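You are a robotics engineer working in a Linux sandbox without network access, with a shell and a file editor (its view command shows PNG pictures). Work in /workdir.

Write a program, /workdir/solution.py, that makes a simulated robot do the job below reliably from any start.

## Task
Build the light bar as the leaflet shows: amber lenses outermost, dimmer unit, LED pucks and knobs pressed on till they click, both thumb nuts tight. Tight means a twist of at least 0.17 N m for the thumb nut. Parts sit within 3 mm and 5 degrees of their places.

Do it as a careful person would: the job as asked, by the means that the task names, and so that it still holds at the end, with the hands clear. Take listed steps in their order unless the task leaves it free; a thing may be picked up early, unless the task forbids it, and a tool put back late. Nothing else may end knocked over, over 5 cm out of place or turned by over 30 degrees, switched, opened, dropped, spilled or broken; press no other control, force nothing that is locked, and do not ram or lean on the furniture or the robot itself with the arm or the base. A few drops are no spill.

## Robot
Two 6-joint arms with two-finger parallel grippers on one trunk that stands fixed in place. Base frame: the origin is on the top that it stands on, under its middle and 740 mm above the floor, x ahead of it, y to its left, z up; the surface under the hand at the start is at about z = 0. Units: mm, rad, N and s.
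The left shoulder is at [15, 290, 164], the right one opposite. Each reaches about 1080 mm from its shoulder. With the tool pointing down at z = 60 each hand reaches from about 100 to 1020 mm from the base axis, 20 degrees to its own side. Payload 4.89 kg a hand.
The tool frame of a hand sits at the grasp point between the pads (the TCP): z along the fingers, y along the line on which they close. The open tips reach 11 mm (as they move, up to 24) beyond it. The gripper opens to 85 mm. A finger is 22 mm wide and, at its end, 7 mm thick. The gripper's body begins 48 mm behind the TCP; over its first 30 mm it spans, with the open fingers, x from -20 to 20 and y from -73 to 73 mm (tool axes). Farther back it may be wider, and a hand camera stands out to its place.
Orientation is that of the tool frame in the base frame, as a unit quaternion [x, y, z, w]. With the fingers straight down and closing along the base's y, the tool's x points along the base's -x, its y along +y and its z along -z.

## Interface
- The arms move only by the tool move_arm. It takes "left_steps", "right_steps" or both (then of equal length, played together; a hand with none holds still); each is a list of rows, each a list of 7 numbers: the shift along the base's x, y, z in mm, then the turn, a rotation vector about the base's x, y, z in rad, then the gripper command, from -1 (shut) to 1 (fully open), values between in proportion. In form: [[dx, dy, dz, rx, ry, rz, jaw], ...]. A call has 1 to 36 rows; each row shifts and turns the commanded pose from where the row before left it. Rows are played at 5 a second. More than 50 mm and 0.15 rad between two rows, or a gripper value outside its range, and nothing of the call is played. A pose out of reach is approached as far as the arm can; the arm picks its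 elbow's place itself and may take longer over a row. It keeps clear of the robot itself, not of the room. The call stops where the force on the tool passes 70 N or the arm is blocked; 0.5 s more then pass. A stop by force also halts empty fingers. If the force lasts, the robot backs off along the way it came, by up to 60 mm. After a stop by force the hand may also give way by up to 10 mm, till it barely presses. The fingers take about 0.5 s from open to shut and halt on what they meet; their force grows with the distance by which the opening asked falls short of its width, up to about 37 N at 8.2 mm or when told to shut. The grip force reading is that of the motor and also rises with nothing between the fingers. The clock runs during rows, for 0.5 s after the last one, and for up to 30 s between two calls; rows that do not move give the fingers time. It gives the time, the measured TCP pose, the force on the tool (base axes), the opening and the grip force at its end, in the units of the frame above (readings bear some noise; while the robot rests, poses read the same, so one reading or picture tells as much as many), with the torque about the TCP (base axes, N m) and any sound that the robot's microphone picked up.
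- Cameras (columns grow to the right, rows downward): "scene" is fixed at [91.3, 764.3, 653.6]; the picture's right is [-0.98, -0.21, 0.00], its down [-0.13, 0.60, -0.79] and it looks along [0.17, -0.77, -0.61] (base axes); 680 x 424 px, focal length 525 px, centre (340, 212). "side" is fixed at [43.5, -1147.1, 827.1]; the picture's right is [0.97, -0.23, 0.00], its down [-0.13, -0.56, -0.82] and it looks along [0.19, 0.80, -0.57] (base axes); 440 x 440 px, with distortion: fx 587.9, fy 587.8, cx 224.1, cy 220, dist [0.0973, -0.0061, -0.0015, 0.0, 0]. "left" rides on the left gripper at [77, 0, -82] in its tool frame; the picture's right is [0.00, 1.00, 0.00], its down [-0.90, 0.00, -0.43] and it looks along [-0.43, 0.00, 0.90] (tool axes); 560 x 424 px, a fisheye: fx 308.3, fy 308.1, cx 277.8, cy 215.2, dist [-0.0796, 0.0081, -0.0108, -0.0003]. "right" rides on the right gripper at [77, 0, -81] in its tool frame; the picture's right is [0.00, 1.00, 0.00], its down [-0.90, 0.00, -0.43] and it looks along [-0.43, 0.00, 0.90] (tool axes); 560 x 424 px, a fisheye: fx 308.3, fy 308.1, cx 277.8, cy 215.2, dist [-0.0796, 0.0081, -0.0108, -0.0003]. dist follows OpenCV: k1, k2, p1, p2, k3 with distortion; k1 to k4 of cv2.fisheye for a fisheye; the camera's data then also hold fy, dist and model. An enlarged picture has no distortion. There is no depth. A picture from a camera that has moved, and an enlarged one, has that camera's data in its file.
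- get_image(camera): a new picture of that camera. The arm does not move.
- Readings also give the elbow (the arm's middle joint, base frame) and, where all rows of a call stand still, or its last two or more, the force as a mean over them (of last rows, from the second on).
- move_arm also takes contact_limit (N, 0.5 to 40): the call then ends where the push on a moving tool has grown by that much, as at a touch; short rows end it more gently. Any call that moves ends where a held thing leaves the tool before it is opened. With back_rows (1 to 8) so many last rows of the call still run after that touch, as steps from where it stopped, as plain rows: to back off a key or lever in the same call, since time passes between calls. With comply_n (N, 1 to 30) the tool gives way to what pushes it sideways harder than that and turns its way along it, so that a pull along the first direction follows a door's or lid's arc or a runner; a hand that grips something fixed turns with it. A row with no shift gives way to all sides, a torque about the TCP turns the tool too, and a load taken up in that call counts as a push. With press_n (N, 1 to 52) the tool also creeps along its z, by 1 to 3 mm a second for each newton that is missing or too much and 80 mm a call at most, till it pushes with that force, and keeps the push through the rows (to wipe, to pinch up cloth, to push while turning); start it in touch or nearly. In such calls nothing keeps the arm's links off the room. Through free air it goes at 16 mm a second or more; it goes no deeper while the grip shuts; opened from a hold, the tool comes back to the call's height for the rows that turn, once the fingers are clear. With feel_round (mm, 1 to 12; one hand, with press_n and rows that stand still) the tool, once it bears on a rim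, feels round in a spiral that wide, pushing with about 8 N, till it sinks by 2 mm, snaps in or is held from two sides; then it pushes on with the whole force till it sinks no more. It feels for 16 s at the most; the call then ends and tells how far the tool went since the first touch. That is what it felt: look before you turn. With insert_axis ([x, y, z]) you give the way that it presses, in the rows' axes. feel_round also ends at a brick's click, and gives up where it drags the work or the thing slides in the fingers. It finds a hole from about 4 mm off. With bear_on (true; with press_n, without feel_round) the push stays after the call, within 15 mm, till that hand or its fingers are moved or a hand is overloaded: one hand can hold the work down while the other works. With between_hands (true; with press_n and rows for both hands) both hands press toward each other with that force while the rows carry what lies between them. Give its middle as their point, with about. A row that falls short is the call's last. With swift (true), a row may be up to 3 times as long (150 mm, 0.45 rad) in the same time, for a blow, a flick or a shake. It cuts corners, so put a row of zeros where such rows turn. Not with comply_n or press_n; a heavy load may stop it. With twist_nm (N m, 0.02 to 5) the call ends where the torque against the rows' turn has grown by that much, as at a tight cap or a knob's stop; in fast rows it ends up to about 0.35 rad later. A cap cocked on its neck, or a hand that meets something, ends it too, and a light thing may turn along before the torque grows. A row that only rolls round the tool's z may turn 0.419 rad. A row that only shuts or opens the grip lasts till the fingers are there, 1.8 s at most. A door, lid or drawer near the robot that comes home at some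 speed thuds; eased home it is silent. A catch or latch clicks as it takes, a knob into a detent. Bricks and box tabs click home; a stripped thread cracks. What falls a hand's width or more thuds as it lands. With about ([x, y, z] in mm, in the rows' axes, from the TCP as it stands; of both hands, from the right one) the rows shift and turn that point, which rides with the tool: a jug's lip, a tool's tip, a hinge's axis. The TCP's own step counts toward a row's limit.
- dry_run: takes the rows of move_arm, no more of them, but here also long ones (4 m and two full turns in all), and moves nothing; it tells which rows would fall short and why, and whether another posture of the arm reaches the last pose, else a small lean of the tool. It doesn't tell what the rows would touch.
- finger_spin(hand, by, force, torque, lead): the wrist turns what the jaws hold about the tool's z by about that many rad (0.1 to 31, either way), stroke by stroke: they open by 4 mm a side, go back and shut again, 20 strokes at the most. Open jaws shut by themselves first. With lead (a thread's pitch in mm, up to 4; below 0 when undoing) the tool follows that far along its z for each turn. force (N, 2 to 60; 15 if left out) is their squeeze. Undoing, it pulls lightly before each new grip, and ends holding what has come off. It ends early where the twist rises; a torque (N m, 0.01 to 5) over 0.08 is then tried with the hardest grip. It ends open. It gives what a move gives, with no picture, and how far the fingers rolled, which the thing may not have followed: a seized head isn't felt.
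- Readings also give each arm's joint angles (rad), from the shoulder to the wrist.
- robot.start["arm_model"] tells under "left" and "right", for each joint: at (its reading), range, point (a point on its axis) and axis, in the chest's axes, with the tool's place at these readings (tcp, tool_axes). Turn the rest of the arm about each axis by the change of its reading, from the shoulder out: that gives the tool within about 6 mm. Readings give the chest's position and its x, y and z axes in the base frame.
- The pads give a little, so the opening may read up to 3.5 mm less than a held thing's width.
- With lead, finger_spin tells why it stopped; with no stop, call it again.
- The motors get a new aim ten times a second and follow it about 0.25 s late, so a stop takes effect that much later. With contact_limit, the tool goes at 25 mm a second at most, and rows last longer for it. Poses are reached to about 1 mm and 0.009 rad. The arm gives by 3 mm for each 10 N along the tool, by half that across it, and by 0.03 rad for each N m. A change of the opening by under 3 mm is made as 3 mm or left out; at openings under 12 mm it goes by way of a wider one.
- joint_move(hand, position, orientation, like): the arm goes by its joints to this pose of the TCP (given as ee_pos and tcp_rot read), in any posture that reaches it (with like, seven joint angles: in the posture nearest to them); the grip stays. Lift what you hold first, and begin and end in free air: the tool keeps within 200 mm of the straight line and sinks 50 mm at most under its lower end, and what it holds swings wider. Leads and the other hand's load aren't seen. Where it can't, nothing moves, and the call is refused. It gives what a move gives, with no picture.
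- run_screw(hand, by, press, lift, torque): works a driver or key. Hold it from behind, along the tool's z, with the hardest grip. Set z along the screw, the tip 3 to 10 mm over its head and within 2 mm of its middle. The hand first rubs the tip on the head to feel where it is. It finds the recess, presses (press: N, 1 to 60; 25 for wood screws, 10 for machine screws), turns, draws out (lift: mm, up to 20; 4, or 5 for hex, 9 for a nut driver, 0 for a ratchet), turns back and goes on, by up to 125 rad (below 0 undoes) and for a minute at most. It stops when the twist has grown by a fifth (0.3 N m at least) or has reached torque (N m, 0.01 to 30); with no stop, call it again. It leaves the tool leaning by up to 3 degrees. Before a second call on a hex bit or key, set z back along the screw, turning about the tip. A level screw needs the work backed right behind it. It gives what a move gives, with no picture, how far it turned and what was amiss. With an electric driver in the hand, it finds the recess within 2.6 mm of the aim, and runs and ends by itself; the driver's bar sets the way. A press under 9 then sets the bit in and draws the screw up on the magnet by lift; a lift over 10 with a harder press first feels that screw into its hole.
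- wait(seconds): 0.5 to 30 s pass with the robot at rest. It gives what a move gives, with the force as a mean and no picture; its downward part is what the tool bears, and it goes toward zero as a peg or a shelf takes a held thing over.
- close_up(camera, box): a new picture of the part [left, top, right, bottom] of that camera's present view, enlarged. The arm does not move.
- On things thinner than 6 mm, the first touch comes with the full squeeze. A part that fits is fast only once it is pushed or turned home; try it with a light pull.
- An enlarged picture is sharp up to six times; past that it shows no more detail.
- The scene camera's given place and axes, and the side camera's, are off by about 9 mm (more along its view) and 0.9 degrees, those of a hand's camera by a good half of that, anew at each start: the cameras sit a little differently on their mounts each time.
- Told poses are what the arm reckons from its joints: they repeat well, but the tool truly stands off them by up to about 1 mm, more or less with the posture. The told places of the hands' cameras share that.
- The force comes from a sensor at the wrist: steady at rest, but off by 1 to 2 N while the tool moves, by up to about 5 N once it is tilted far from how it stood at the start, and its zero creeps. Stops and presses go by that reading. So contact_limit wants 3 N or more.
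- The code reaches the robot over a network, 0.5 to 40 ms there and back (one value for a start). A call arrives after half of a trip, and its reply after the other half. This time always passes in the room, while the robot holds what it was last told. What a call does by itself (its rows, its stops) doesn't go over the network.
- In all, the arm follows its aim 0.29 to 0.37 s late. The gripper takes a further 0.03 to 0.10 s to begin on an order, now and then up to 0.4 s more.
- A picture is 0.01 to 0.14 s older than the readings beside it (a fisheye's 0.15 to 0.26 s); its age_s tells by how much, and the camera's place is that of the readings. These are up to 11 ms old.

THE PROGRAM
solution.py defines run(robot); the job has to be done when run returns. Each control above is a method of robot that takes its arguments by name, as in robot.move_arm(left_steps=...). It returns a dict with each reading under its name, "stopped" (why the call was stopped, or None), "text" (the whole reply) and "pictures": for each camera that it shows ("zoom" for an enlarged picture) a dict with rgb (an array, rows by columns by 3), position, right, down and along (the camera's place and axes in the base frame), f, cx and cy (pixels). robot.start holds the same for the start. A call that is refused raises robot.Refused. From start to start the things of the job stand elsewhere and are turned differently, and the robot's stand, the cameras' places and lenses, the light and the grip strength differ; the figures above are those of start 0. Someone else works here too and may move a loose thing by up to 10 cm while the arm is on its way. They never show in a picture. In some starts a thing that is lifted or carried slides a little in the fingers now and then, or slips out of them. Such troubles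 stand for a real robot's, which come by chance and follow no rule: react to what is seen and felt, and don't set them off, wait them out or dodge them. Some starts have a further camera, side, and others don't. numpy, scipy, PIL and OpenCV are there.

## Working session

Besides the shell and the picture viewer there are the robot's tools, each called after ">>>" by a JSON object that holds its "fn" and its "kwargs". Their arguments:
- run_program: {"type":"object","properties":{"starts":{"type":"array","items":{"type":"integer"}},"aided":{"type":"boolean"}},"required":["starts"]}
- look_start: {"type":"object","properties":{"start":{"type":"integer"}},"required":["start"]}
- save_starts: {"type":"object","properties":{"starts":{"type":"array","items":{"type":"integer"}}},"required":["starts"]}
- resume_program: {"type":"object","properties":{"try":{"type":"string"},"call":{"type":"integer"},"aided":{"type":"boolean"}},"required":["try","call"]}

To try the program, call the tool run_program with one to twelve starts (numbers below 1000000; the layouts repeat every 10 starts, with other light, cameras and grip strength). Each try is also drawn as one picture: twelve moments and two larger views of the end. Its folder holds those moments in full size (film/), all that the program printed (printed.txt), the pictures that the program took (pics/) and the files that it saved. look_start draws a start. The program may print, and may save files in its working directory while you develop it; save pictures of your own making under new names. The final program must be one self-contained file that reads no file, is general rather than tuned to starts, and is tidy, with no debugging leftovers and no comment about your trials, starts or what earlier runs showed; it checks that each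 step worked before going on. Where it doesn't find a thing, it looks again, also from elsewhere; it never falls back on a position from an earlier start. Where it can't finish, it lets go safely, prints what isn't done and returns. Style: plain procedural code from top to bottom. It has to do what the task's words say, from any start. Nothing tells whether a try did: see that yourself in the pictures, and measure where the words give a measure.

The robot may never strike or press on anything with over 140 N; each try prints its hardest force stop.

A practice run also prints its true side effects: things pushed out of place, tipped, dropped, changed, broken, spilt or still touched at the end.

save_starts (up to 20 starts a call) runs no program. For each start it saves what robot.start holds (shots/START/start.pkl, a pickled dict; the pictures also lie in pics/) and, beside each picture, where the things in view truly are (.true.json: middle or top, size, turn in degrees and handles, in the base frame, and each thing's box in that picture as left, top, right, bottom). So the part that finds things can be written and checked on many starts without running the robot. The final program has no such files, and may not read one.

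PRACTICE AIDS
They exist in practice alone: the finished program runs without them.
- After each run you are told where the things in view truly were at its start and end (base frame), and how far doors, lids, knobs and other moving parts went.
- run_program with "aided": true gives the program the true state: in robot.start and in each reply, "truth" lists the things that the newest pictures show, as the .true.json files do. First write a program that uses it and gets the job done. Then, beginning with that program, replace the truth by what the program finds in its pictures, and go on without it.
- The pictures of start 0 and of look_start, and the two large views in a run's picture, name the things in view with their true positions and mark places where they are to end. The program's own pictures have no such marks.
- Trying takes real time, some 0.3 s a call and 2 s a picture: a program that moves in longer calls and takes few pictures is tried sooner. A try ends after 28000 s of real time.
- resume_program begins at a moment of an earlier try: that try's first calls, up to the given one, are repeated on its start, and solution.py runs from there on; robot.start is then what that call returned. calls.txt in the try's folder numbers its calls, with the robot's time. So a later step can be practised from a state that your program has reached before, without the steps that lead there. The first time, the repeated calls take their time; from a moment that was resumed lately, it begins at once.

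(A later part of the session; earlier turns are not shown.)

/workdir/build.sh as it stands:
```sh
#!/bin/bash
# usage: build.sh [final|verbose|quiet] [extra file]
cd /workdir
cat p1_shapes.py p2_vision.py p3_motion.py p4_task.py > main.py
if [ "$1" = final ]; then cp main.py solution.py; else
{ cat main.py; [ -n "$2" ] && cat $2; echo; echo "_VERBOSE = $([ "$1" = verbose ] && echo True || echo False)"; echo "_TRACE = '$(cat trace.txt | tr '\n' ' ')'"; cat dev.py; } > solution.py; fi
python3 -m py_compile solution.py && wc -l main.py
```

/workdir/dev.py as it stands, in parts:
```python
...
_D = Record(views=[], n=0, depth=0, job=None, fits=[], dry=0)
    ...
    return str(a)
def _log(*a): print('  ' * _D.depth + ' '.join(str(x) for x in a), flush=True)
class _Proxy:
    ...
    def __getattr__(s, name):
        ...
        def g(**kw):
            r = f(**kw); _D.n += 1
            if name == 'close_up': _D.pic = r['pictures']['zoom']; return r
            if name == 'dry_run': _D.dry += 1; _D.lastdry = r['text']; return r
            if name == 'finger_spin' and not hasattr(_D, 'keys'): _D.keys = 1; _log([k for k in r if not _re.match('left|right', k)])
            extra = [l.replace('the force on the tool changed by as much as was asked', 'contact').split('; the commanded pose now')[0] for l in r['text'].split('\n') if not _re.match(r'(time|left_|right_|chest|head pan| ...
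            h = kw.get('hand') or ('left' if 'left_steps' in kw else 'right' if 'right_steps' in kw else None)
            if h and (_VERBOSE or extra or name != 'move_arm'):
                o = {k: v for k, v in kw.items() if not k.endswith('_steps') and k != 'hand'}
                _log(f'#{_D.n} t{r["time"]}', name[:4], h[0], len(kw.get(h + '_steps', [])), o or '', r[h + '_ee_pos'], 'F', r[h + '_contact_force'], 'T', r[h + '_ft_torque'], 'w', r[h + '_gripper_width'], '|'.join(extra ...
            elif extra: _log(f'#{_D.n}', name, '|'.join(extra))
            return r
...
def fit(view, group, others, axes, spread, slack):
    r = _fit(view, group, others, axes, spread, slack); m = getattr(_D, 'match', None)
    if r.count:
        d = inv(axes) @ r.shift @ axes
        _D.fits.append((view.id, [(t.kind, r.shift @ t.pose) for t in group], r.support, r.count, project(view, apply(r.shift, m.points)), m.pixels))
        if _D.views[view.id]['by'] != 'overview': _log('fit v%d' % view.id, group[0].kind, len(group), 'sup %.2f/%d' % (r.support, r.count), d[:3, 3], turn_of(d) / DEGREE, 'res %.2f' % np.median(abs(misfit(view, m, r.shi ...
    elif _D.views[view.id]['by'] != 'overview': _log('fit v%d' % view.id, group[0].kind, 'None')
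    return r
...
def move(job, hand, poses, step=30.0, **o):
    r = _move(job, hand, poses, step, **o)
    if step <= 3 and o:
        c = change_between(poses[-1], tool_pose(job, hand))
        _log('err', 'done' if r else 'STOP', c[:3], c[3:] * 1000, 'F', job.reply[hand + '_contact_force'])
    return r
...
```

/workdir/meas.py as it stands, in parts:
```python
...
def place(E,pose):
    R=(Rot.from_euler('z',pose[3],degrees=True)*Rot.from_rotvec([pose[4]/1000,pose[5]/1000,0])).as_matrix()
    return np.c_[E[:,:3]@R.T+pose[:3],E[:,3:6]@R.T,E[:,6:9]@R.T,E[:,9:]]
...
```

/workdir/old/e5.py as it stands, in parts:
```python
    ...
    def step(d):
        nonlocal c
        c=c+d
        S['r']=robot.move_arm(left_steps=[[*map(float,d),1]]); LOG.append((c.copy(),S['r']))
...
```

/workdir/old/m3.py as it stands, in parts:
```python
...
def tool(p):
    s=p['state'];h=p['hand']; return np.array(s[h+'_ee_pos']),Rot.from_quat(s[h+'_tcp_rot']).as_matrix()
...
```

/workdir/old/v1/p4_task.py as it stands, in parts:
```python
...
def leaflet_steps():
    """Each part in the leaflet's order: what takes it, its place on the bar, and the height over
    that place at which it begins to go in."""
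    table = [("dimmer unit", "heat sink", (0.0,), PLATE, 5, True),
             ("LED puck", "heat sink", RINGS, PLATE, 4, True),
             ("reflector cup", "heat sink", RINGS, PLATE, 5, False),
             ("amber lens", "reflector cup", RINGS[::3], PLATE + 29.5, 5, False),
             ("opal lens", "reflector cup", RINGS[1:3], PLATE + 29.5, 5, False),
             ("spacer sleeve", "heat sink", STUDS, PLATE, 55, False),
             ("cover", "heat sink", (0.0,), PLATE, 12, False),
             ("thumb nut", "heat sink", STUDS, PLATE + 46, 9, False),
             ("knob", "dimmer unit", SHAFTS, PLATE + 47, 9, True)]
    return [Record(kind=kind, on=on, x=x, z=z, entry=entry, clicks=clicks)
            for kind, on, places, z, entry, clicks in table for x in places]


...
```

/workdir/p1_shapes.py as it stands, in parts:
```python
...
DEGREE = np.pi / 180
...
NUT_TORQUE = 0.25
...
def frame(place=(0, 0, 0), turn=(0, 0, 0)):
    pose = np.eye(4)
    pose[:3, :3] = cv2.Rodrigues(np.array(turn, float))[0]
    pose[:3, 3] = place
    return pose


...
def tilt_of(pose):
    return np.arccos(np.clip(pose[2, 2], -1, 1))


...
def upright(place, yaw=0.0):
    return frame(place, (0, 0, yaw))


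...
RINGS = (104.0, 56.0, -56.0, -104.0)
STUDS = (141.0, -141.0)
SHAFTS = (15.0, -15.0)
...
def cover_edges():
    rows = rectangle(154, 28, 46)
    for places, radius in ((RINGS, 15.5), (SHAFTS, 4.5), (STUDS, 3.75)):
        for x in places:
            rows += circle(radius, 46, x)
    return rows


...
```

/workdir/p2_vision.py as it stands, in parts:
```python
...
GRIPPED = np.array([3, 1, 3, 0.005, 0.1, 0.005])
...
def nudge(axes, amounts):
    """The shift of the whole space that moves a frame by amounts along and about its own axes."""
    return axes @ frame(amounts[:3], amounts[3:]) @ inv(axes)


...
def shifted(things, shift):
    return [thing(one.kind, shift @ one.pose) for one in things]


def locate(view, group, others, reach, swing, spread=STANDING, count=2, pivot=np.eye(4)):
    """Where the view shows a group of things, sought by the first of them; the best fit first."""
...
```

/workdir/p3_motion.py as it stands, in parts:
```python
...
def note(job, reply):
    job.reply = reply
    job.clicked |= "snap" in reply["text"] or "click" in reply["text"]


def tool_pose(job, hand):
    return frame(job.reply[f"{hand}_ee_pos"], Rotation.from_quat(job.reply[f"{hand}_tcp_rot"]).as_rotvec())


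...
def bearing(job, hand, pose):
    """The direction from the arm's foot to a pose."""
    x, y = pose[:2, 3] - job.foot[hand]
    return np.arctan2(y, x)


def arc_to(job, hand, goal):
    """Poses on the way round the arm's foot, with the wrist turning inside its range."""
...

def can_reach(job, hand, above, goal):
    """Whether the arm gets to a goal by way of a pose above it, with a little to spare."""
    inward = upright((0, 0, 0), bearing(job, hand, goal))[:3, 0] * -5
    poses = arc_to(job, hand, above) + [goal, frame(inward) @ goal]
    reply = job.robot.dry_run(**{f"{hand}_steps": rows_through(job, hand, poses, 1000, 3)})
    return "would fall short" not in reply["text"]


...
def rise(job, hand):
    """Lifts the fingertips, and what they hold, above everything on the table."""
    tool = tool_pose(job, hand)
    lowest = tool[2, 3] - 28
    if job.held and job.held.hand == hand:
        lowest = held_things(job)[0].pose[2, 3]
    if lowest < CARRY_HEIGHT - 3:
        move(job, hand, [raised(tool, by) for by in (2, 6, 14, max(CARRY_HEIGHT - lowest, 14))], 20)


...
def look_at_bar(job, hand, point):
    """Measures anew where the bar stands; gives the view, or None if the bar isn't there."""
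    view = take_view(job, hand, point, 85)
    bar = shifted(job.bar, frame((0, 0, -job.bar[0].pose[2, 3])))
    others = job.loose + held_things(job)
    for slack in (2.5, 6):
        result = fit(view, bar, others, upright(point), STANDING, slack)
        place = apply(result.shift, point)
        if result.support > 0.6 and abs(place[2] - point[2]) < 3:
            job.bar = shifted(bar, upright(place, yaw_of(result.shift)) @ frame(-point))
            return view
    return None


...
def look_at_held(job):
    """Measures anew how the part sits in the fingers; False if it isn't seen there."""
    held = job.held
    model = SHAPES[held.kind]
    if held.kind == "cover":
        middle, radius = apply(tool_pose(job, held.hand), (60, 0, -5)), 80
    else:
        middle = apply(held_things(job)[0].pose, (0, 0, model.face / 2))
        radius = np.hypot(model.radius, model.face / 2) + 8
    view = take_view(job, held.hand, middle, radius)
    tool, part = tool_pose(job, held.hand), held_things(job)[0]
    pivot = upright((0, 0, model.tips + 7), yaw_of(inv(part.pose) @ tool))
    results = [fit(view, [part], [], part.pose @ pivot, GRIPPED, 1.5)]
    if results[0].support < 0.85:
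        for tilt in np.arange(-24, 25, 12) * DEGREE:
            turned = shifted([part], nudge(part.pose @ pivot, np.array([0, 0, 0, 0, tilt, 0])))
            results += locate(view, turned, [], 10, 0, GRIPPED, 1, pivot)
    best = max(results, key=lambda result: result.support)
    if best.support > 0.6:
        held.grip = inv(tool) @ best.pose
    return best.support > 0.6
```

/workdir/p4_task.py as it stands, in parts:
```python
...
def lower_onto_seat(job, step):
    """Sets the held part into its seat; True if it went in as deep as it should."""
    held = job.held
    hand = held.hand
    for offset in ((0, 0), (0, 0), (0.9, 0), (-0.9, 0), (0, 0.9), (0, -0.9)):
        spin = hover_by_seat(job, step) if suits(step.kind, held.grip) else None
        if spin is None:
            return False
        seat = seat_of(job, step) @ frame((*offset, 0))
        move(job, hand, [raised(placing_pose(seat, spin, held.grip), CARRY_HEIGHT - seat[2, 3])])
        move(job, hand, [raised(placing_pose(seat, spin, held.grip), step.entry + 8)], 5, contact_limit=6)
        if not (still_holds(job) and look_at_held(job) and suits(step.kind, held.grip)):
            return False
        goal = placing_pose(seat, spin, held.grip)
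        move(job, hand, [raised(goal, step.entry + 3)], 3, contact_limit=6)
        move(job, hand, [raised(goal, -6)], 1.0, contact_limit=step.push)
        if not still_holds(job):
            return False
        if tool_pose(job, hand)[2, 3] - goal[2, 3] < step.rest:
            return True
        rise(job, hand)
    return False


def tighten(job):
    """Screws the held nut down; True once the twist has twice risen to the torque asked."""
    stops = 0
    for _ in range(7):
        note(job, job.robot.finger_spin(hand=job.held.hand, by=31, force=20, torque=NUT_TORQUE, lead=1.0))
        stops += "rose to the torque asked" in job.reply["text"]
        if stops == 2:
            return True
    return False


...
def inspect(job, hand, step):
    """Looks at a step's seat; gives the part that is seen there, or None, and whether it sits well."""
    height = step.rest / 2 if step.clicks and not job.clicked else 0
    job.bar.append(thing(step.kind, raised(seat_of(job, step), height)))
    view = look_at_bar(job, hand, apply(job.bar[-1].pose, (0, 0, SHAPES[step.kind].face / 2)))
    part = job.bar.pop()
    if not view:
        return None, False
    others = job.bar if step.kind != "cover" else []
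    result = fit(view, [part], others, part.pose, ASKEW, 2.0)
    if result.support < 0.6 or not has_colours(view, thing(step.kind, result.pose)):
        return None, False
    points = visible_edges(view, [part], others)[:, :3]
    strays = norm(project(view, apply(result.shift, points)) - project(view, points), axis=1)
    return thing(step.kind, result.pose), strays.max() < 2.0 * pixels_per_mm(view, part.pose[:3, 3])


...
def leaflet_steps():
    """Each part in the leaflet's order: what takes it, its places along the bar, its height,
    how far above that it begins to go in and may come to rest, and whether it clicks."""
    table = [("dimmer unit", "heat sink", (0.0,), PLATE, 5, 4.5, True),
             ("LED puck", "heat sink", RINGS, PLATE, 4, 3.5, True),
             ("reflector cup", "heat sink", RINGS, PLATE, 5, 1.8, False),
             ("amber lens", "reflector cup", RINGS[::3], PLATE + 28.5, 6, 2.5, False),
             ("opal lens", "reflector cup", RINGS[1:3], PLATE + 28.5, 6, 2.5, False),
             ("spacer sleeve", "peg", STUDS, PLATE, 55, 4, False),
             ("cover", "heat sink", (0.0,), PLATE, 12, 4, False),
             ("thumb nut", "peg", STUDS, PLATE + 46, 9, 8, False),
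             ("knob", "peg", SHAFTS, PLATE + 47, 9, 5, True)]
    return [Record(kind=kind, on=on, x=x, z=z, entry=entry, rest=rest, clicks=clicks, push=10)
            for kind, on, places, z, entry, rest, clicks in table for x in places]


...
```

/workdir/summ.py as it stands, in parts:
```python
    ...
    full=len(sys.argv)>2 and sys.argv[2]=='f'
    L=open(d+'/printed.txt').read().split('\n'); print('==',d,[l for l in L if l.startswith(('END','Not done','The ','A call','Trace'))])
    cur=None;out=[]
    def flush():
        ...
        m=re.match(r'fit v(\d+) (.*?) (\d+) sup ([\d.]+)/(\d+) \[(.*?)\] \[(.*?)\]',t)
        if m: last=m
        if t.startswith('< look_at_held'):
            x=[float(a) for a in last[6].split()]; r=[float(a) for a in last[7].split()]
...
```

View /workdir/start0/pics/000_scene.png

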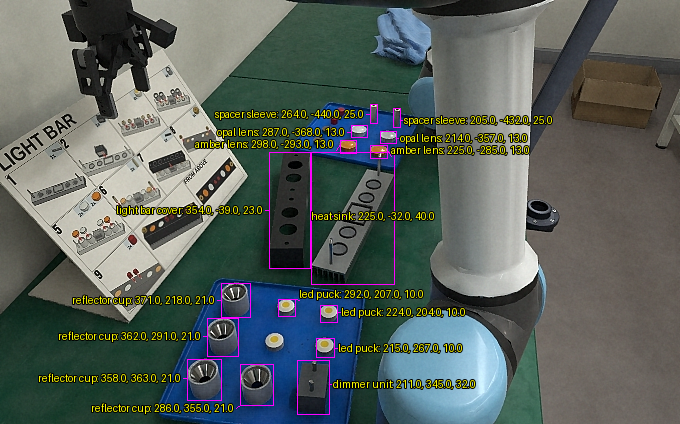

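```bash
cd /workdir && cat trace.txt; ls runs runs/015_start1; python3 summ.py 15 f | cut -c1-260; tail -30 runs/015_start1/printed.txt | cut -c1-220
```

```text
install pick plan_grasp plan_placing hover_by_seat lower_onto_seat look_at_held look_at_bar look_at_part press_home tighten inspect calibrate survey find_bar set_down
runs:
002_start0
003_start0
004_start0
005_start0
006_start0
007_start0
008_start0
009_start0
010_start0
011_start0
012_start0
013_start5
014_start5
015_start1
015_start2

runs/015_start1:
calls.txt
film
film.png
pics
printed.txt
solution.py
views.pkl
== runs/015_start1 ['The light bar is built.', 'END calls 1186 dry 463 views 151 real 1019 bar 25']
  < calibrate True (array([4.73, 4.48, 5.28]), array([ 5.21, -4.32, -0.27]), [197.52, 114.49, 0.0, 84.44, 0.0])
  < calibrate True (array([ 2.38, -3.41,  2.4 ]), array([6.21, 4.49, 3.53]), [197.75, 114.63, 0.0, 84.52, 0.0])
  dimmer unit@0.0        #50 L0 PICKFAIL SURVEY L0 bar1.00 held[v21 0.54 x3.5 z-0.8 r0.2]! h=1.2 bar1.00 insp[v22 1.00 0.2 -0.2 -0.6] ~snap {#100 stopped in row 3 (left hand): the held thing left the tool; the commanded pose is now the }
  LED puck@104.0         #101 L0 bar0.90 held[v25 1.00 x0.0 z-0.1 r0.1] h=1.6 bar0.85 insp[v26 1.00 -0.3 -0.3 -0.6] ~snap
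  LED puck@56.0          #131 L0 bar0.99 held[v29 0.97 x-0.2 z0.2 r0.2] h=1.6 bar0.92 insp[v30 0.98 -0.3 -0.2 -0.5] ~snap
  LED puck@-56.0         #161 L7 bar0.94 held[v33 0.96 x-0.1 z-0.3 r-0.0] h=1.5 bar0.98 insp[v34 0.99 -0.2 -0.2 -0.3] ~snap
  LED puck@-104.0        #203 L7 bar0.94 held[v37 0.99 x0.2 z-0.1 r0.2] h=1.8 bar0.95 insp[v38 0.99 -0.2 -0.1 -0.4] ~snap
  reflector cup@104.0    #245 L0 bar0.90 held[v41 0.95 x0.3 z0.0 r0.0] h=0.3 bar0.84 insp[v42 0.94 0.0 -0.3 -0.2]
  reflector cup@56.0     #268 L0 bar0.93 held[v45 0.94 x0.2 z0.3 r-0.0] h=-0.2 bar0.84 insp[v46 0.87 -0.3 -0.3 -0.3]
  reflector cup@-56.0    #291 L0 bar0.92 held[v49 0.91 x0.0 z0.3 r0.1] h=0.0 bar0.82 insp[v50 0.85 -0.7 0.0 -0.2]
  reflector cup@-104.0   #314 L0 bar0.88 held[v53 0.29 x0.8 z-0.7 r2.9]! h=0.1 bar0.77 insp[v54 0.87 0.3 -0.2 0.5]
  amber lens@104.0       #337 R22 bar0.83 ref[0.95 0.1 -0.1] held[v57 0.37 x-1.4 z-0.9 r-9.4]! RETRY(h=3.0) bar0.80 held[v59 0.83 x-0.1 z-1.9 r-6.9]! h=0.9 bar0.86 insp[v60 0.91 -0.0 0.2 0.7]
  amber lens@-104.0      #438 R0 bar0.83 ref[0.91 0.1 -0.2] held[v63 0.90 x0.3 z-0.2 r-0.0] h=-0.5 bar0.88 insp[v64 0.92 0.5 -0.2 -0.7]
  opal lens@56.0         #461 R7 bar0.91 ref[0.93 0.1 -0.2] held[v67 0.93 x-0.0 z-0.3 r-0.1] h=-0.6 bar0.77 insp[v68 0.92 0.3 0.2 -0.6]
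  opal lens@-56.0        #496 R0 bar0.88 ref[0.94 -0.1 0.0] held[v71 0.90 x-0.0 z-0.0 r-0.2] h=0.1 bar0.74 insp[v72 0.94 0.3 -0.4 -0.3]
  spacer sleeve@141.0    #519 R7 spa[0.18 -0.4 0.4] h=-6.0 LOWERFAIL SETDOWN held[v74 0.95 x0.4 z-0.1 r0.1] L0 RETRY(h=-6.3) bar0.59NONE FINDBAR bar0.57NONE FINDBAR bar0.57NONE FINDBAR h=-6.3 LOWERFAIL SETDOWN held[v88 0.88 x-0.2 z-0.1 r-0.2] L0 RETRY(h=-5.6) 
  spacer sleeve@-141.0   #983 R15 bar0.81 peg[0.60 0.2 0.2] held[v129 0.86 x0.1 z-0.3 r-0.1] h=-0.6 bar0.84 insp[v130 0.96 0.1 -0.3 0.3]
  cover@0.0              #1032 L0 bar0.78 held[v133 0.77 x-1.4 z0.2 r0.2] h=-0.5 bar0.79 insp[v134 0.88 -0.0 0.2 -0.0]
  thumb nut@141.0        #1056 L0 bar0.80 peg[0.64 -0.0 0.1] held[v137 0.97 x-0.6 z0.2 r0.2] h=5.5 r15.6 r15.7 r6.7 r2.5 bar0.76 insp[v138 0.94 0.1 0.3 0.6]
  thumb nut@-141.0       #1097 R0 bar0.81 peg[0.69 0.3 0.4] held[v141 1.00 x0.2 z-0.3 r-0.4] h=5.3 r18.9 r15.7 r5.3 r0.0 bar0.83 insp[v142 0.94 -0.3 -0.2 -0.1]
  knob@15.0              #1125 R0 bar0.73 peg[0.81 0.1 0.5] held[v145 0.97 x0.1 z-0.3 r0.7] h=1.6 bar0.81 insp[v146 0.98 -0.1 0.1 -0.2] ~snap
  knob@-15.0             #1155 R0 bar0.80 peg[0.83 0.3 0.6] held[v149 0.95 x0.4 z0.0 r0.6] h=1.3 bar0.77 insp[v150 0.96 0.0 -0.1 -0.5] ~snap
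== runs/015_start2 ['The light bar is built.', 'END calls 738 dry 212 views 98 real 673 bar 25']
  < calibrate True (array([-1.77,  2.05, -2.03]), array([-3.09, -1.75, -0.14]), [187.58, -81.25, 0.0, 87.7, 0.0])
  < calibrate True (array([-1.12, -5.76,  2.37]), array([ 1.99, -0.35, -6.37]), [187.75, -82.34, 0.0, 87.59, 0.0])
  dimmer unit@0.0        #50 L22 bar0.95 held[v17 0.50 x-0.1 z-0.3 r-1.5]! h=2.2 bar0.94 insp[v18 0.98 0.5 -0.0 -0.2] ~snap
  LED puck@104.0         #90 L7 bar0.99 {#117 stopped in row 12 (left hand): the held thing left the tool; the commanded pose is now the} h=-5.4 LOWERFAIL bar0.88 insp[v21 1.00 -0.1 -0.1 -0.4] ~snap
  LED puck@56.0          #127 L0 bar0.99 held[v24 0.97 x-0.2 z0.2 r0.4] h=1.3 bar0.91 insp[v25 0.99 -0.3 -0.2 -0.6] ~snap
  LED puck@-56.0         #157 L0 bar0.99 held[v28 0.97 x0.0 z0.2 r0.6] h=1.4 bar0.98 insp[v29 0.99 -0.3 -0.2 -0.3] ~snap
  LED puck@-104.0        #187 L0 LED[1.00 0.5 0.4] h=-6.3 LOWERFAIL SETDOWN held[v31 0.97 x-0.2 z0.2 r0.1] L22 RETRY(h=-5.9) bar0.87 held[v34 0.97 x0.8 z0.1 r0.1] h=1.5 bar0.92 insp[v35 0.95 -0.1 -0.4 -0.6] ~snap
  reflector cup@104.0    #282 L7 bar0.96 held[v38 0.86 x-0.2 z0.5 r0.1] h=0.3 bar0.81 insp[v39 0.93 0.2 -0.3 0.0]
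  reflector cup@56.0     #318 L0 bar0.97 held[v42 0.89 x-0.1 z-0.0 r0.2] h=-0.6 bar0.82 insp[v43 0.93 -0.3 -0.1 -0.3]
  reflector cup@-56.0    #341 L0 bar0.95 held[v46 0.25 x-1.9 z0.8 r2.3]! h=-0.2 bar0.95 insp[v47 0.91 0.1 0.0 -0.1]
  reflector cup@-104.0   #364 L22 bar0.94 held[v50 0.91 x0.3 z-0.3 r0.2] h=-0.0 bar0.75 insp[v51 0.98 0.2 -0.8 -0.3]
  amber lens@104.0       #424 R0 bar0.82 ref[0.94 0.6 -0.4] held[v54 0.27 x-2.1 z1.6 r-1.7]! h=0.3 bar0.90 insp[v55 0.94 0.4 -0.1 -0.8]
  amber lens@-104.0      #448 R0 bar0.73 ref[0.92 0.3 -0.6] held[v58 0.27 x1.9 z-0.3 r-3.2]! h=-0.3 bar0.86 insp[v59 0.96 0.3 0.0 -0.5]
  opal lens@56.0         #471 R7 bar0.90 ref[0.96 -0.1 -0.0] held[v62 0.95 x-0.5 z-0.3 r-0.1] h=0.0 bar0.88 insp[v63 0.93 0.2 0.0 -0.3]
  opal lens@-56.0        #506 R0 bar0.85 ref[0.94 0.1 0.0] held[v66 0.92 x-0.6 z-0.2 r-0.1] h=-0.0 bar0.83 insp[v67 0.99 1.0 -0.4 -0.3]
  spacer sleeve@141.0    #529 R0 bar0.81 peg[0.52 0.1 -0.1] held[v70 0.28 x2.5 z-1.4 r-3.5]! h=0.1 bar0.80 insp[v71 0.97 -0.8 0.6 1.4]
  spacer sleeve@-141.0   #553 R7 bar0.85 peg[0.64 -0.2 -0.0] held[v74 0.41 x-3.4 z1.6 r-4.1]! h=-0.4 bar0.68 insp[v75 0.98 0.2 0.1 -0.0]
  cover@0.0              #589 R0 bar0.76 held[v78 0.65 x1.9 z0.1 r-0.0]! h=0.0 bar0.82 insp[v79 0.80 0.3 0.4 -0.1]
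  thumb nut@141.0        #612 R0 bar0.71 peg[0.60 -0.4 0.6] held[v82 0.97 x-0.6 z-0.1 r-0.4] h=5.7 r18.9 r15.7 r3.5 r0.0 bar0.65 insp[v83 0.89 -0.3 0.2 1.0]
  thumb nut@-141.0       #639 R0 bar0.79 peg[0.69 0.0 0.2] held[v86 1.00 x-0.7 z0.1 r-0.5] h=5.3 r19.2 r15.7 r3.2 r0.0 bar0.75 insp[v87 0.94 0.3 -0.3 -0.6]
  knob@15.0              #666 R0 bar0.73 peg[0.86 -0.0 0.5] held[v90 0.95 x-0.8 z0.0 r0.6] RETRY(h=7.4) bar0.77 peg[0.83 -0.0 0.1] held[v92 0.95 x0.3 z0.3 r-0.1] h=1.8 bar0.76 insp[v93 0.94 -0.5 0.2 -0.2] ~snap
  knob@-15.0             #707 R0 bar0.78 peg[0.83 -0.1 0.7] held[v96 0.95 x-0.5 z-0.1 r0.6] h=1.6 bar0.74 insp[v97 0.94 -0.3 -0.1 -0.5] ~snap
      #1171 wait head pan, tilt: [0.468, 1.147]
      fit v149 knob 1 sup 0.95/40 [ 0.38 -0.12  0.02] [-0.03  0.55 -0.  ] res 0.10
    < look_at_held True (array([ 0.4 , -0.08, 27.5 ]), array([-0.77, -0.05]))
    #1173 t1728.0 move r 2 {'contact_limit': 6} [193.8, 97.5, 111.1] F [0.0, 0.5, -0.3] T [-0.07, -0.01, 0.02] w 17.6 head pan, tilt: [0.468, 1.147]
    err done [ 0.6  -0.28  0.52] [-3.29  3.03  2.32] F [0.0, 0.5, -0.3]
    #1174 t1731.8 move r 19 {'contact_limit': 10} [193.6, 97.3, 99.9] F [-0.1, 0.2, 0.7] T [-0.02, -0.01, 0.02] w 17.6 head pan, tilt: [0.468, 1.147]|stopped in row 17 (right hand): contact
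    err STOP [ 0.4  -0.48  7.32] [-3.29  3.03  2.32] F [-0.1, 0.2, 0.7]
  < lower_onto_seat True 
  #1175 t1733.3 move r 3  [193.5, 97.3, 99.8] F [-0.1, 0.1, -0.5] T [-0.03, -0.02, 0.01] w 29.6 head pan, tilt: [0.468, 1.147]
  #1176 t1734.8 move r 4  [193.4, 97.5, 122.8] F [-0.4, 0.2, -1.1] T [-0.05, -0.07, -0.01] w 29.6 head pan, tilt: [0.468, 1.147]
  > inspect  right knob@-15.0 #1176 real1009
    > look_at_bar  right [193.3, 97.73, 80.83] #1176 real1009
      #1177 wait head pan, tilt: [0.468, 1.147]
      fit v150 heat sink 25 sup 0.77/354 [ 0.01 -0.46 -0.14] [ 0.09  0.26 -0.04] res 0.29
    < look_at_bar v150 [195.21, 111.87, -0.14, 85.03, 0.0]
    fit v150 knob 1 sup 0.96/49 [ 0.01 -0.14 -0.47] [0.1  0.81 0.  ] res 0.04
  < inspect (knob[193.45, 97.27, 72.89, 85.03, 0.82],True) 
  > press_home  right knob@-15.0 #1178 real1010
    #1180 t1738.0 move r 6  [193.4, 97.7, 125.4] F [-0.5, 0.2, -0.9] T [-0.04, -0.07, 0.0] w 0.0 head pan, tilt: [0.468, 1.147]
    #1181 t1739.0 move r 2 {'contact_limit': 6} [193.2, 97.6, 117.2] F [0.1, 0.7, -0.2] T [-0.09, 0.01, 0.03] w 0.0 head pan, tilt: [0.468, 1.147]
    #1182 t1741.6 move r 12 {'contact_limit': 4} [193.5, 97.9, 110.8] F [-0.2, -0.2, 0.2] T [0.01, -0.03, 0.01] w 0.0 head pan, tilt: [0.468, 1.147]|stopped in row 10 (right hand): contact
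    err STOP [0.19 0.62 4.95] [ 1.35 -1.47 -2.42] F [-0.2, -0.2, 0.2]
    #1183 t1744.7 move r 12 {'press_n': 34} [193.6, 98.8, 109.4] F [-3.1, -6.3, 33.5] T [-0.23, 0.07, 0.02] w 0.0 head pan, tilt: [0.468, 1.147]|heard: snap
    #1184 t1746.1 move r 4  [193.4, 98.0, 113.9] F [0.0, -0.1, -1.0] T [0.03, 0.0, 0.01] w 0.0 head pan, tilt: [0.468, 1.147]
    #1185 t1747.6 move r 4  [193.0, 97.4, 128.1] F [0.3, 0.0, -1.1] T [0.0, 0.03, -0.01] w 0.0 head pan, tilt: [0.468, 1.147]
  < press_home True 
< install True 
#1186 t1752.9 move r 23  [339.5, -399.8, 339.5] F [0.1, 0.4, -0.3] T [-0.08, 0.05, 0.04] w 0.0 head pan, tilt: [0.468, 1.147]
The light bar is built.
END calls 1186 dry 463 views 151 real 1019 bar 25
```

```bash
cd /workdir && mkdir -p old/v2 && cp p?_*.py dev.py old/v2/ && python3 - <<'E'
import re
def sub(f,a,b):
    s=open(f).read(); assert s.count(a)==1,(f,a,s.count(a)); open(f,'w').write(s.replace(a,b))
sub('p1_shapes.py','((RINGS, 15.5), (SHAFTS, 4.5), (STUDS, 3.75))','((RINGS, 15.6), (SHAFTS, 4.6), (STUDS, 3.6))')
sub('p3_motion.py','''def can_reach(job, hand, above, goal):
    """Whether the arm gets to a goal by way of a pose above it, with a little to spare."""
    inward = upright((0, 0, 0), bearing(job, hand, goal))[:3, 0] * -5
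    poses = arc_to(job, hand, above) + [goal, frame(inward) @ goal]
''','''def can_reach(job, hand, above, goal):
    """Whether the arm gets to a goal by way of a pose above it, with more to spare while empty."""
    inward = upright((0, 0, 0), bearing(job, hand, goal))[:3, 0] * (-2 if job.held else -8)
    poses = arc_to(job, hand, above) + [goal, frame(inward) @ goal, frame(inward) @ above]
''')
sub('p3_motion.py','''    results = [fit(view, [part], [], part.pose @ pivot, GRIPPED, 1.5)]
    if results[0].support < 0.85:
        for tilt in np.arange(-24, 25, 12) * DEGREE:
            turned = shifted([part], nudge(part.pose @ pivot, np.array([0, 0, 0, 0, tilt, 0])))
            results += locate(view, turned, [], 10, 0, GRIPPED, 1, pivot)
    best = max(results, key=lambda result: result.support)
''','''    best = fit(view, [part], job.bar, part.pose @ pivot, GRIPPED, 1.5)
    if best.support < 0.8:
        for tilt in np.array([0, -12, 12, -24, 24]) * DEGREE:
            turned = shifted([part], nudge(part.pose @ pivot, np.array([0, 0, 0, 0, tilt, 0])))
            for result in locate(view, turned, job.bar, 10, 0, GRIPPED, 1, pivot):
                if result.support * result.count > 1.1 * best.support * best.count:
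                    best = result
''')
sub('p3_motion.py','if result.support > 0.6 and abs(place[2] - point[2]) < 3:','if result.support > 0.52 and abs(place[2] - point[2]) < 3:')
sub('p4_task.py','''    """Screws the held nut down; True once the twist has twice risen to the torque asked."""
    stops = 0
    for _ in range(7):
        note(job, job.robot.finger_spin(hand=job.held.hand, by=31, force=20, torque=NUT_TORQUE, lead=1.0))
        stops += "rose to the torque asked" in job.reply["text"]
        if stops == 2:
            return True
''','''    """Screws the held nut down; True once it takes the torque without turning on."""
    for _ in range(8):
        note(job, job.robot.finger_spin(hand=job.held.hand, by=31, force=20, torque=NUT_TORQUE, lead=1.0))
        if "rose to the torque asked" in job.reply["text"] and job.reply["fingers rolled"] < 0.5:
            return True
''')
sub('p4_task.py','contact_limit=step.push','contact_limit=10')
sub('p4_task.py',', clicks=clicks, push=10)',', clicks=clicks)')
sub('p4_task.py','''    height = step.rest / 2 if step.clicks and not job.clicked else 0
''','''    tool = tool_pose(job, hand)
    if np.pi - tilt_of(tool) > 10 * DEGREE:
        outward = np.sign(tool[:2, 1] @ (tool[:2, 3] - job.foot[hand]))
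        move(job, hand, [tool @ frame((0, 70 * outward, 0))])
    height = step.rest / 2 if step.clicks and not job.clicked else 0
''')
sub('p4_task.py','''    """Looks at a step's seat; gives''','''    """Looks at a step's seat from the side; gives''')
sub('dev.py',"def _log(*a): print('  ' * _D.depth + ' '.join(str(x) for x in a), flush=True)","_LOG = open('log.txt', 'w')\ndef _log(*a): print('  ' * _D.depth + ' '.join(str(x) for x in a), flush=True, file=_LOG)")
sub('dev.py',"(time|left_|right_|chest|head pan|left joints|right joints)","(time|left_|right_|chest|head pan|left joints|right joints|head)")
sub('summ.py',"L=open(d+'/printed.txt').read().split('\\n');","L=(open(d+'/log.txt').read()+open(d+'/printed.txt').read()).split('\\n');")
sub('summ.py',"        if m: last=m\n","        if m and not (inheld and last and last[1]==m[1] and float(m[4])*int(m[5])<=1.1*float(last[4])*int(last[5])): last=m\n        if t.startswith('> look_at_held'): inheld=True\n        if t.startswith('< look_at_held'): inheld=False\n")
sub('summ.py',"cur=None;out=[]","cur=None;out=[];inheld=False")
E
grep -n "fingers rolled" runs/015_start1/printed.txt | head -5 | cut -c1-420; grep -n "head pan" dev.py | cut -c1-80; ./build.sh verbose
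```

```text
1381:    ['stopped', 'text', 'time', 'chest position', 'chest axes', 'head pan, tilt', 'fingers rolled', 'strokes', 'pictures']
1382:    #1090 t1310.0 fing l 0 {'by': 31, 'force': 20, 'torque': 0.25, 'lead': 1.0} [211.0, 254.9, 99.2] F [-0.9, 0.3, 0.3] T [-0.06, -0.14, 0.03] w 34.5 head pan, tilt: [0.468, 1.147]|fingers rolled: 15.603|strokes: 6
1383:    #1091 t1369.9 fing l 0 {'by': 31, 'force': 20, 'torque': 0.25, 'lead': 1.0} [209.4, 254.8, 96.2] F [-1.1, 0.1, 0.4] T [-0.04, -0.16, 0.01] w 34.1 head pan, tilt: [0.468, 1.147]|fingers rolled: 15.708|strokes: 6
1384:    #1092 t1413.6 fing l 0 {'by': 31, 'force': 20, 'torque': 0.25, 'lead': 1.0} [208.0, 255.1, 94.1] F [-0.9, 0.4, -0.1] T [-0.08, -0.15, 0.01] w 34.5 head pan, tilt: [0.468, 1.147]|fingers rolled: 6.667|strokes: 5|stopped: the twist at the wrist rose to the torque asked for
1385:    #1093 t1445.2 fing l 0 {'by': 31, 'force': 20, 'torque': 0.25, 'lead': 1.0} [207.9, 255.3, 93.7] F [-1.3, 0.4, 0.0] T [-0.07, -0.21, -0.01] w 34.1 head pan, tilt: [0.468, 1.147]|fingers rolled: 2.478|strokes: 5|stopped: the twist at the wrist rose to the torque asked for
31:            extra = [l.replace('the force on the tool changed by as much as w
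1082 main.py
```

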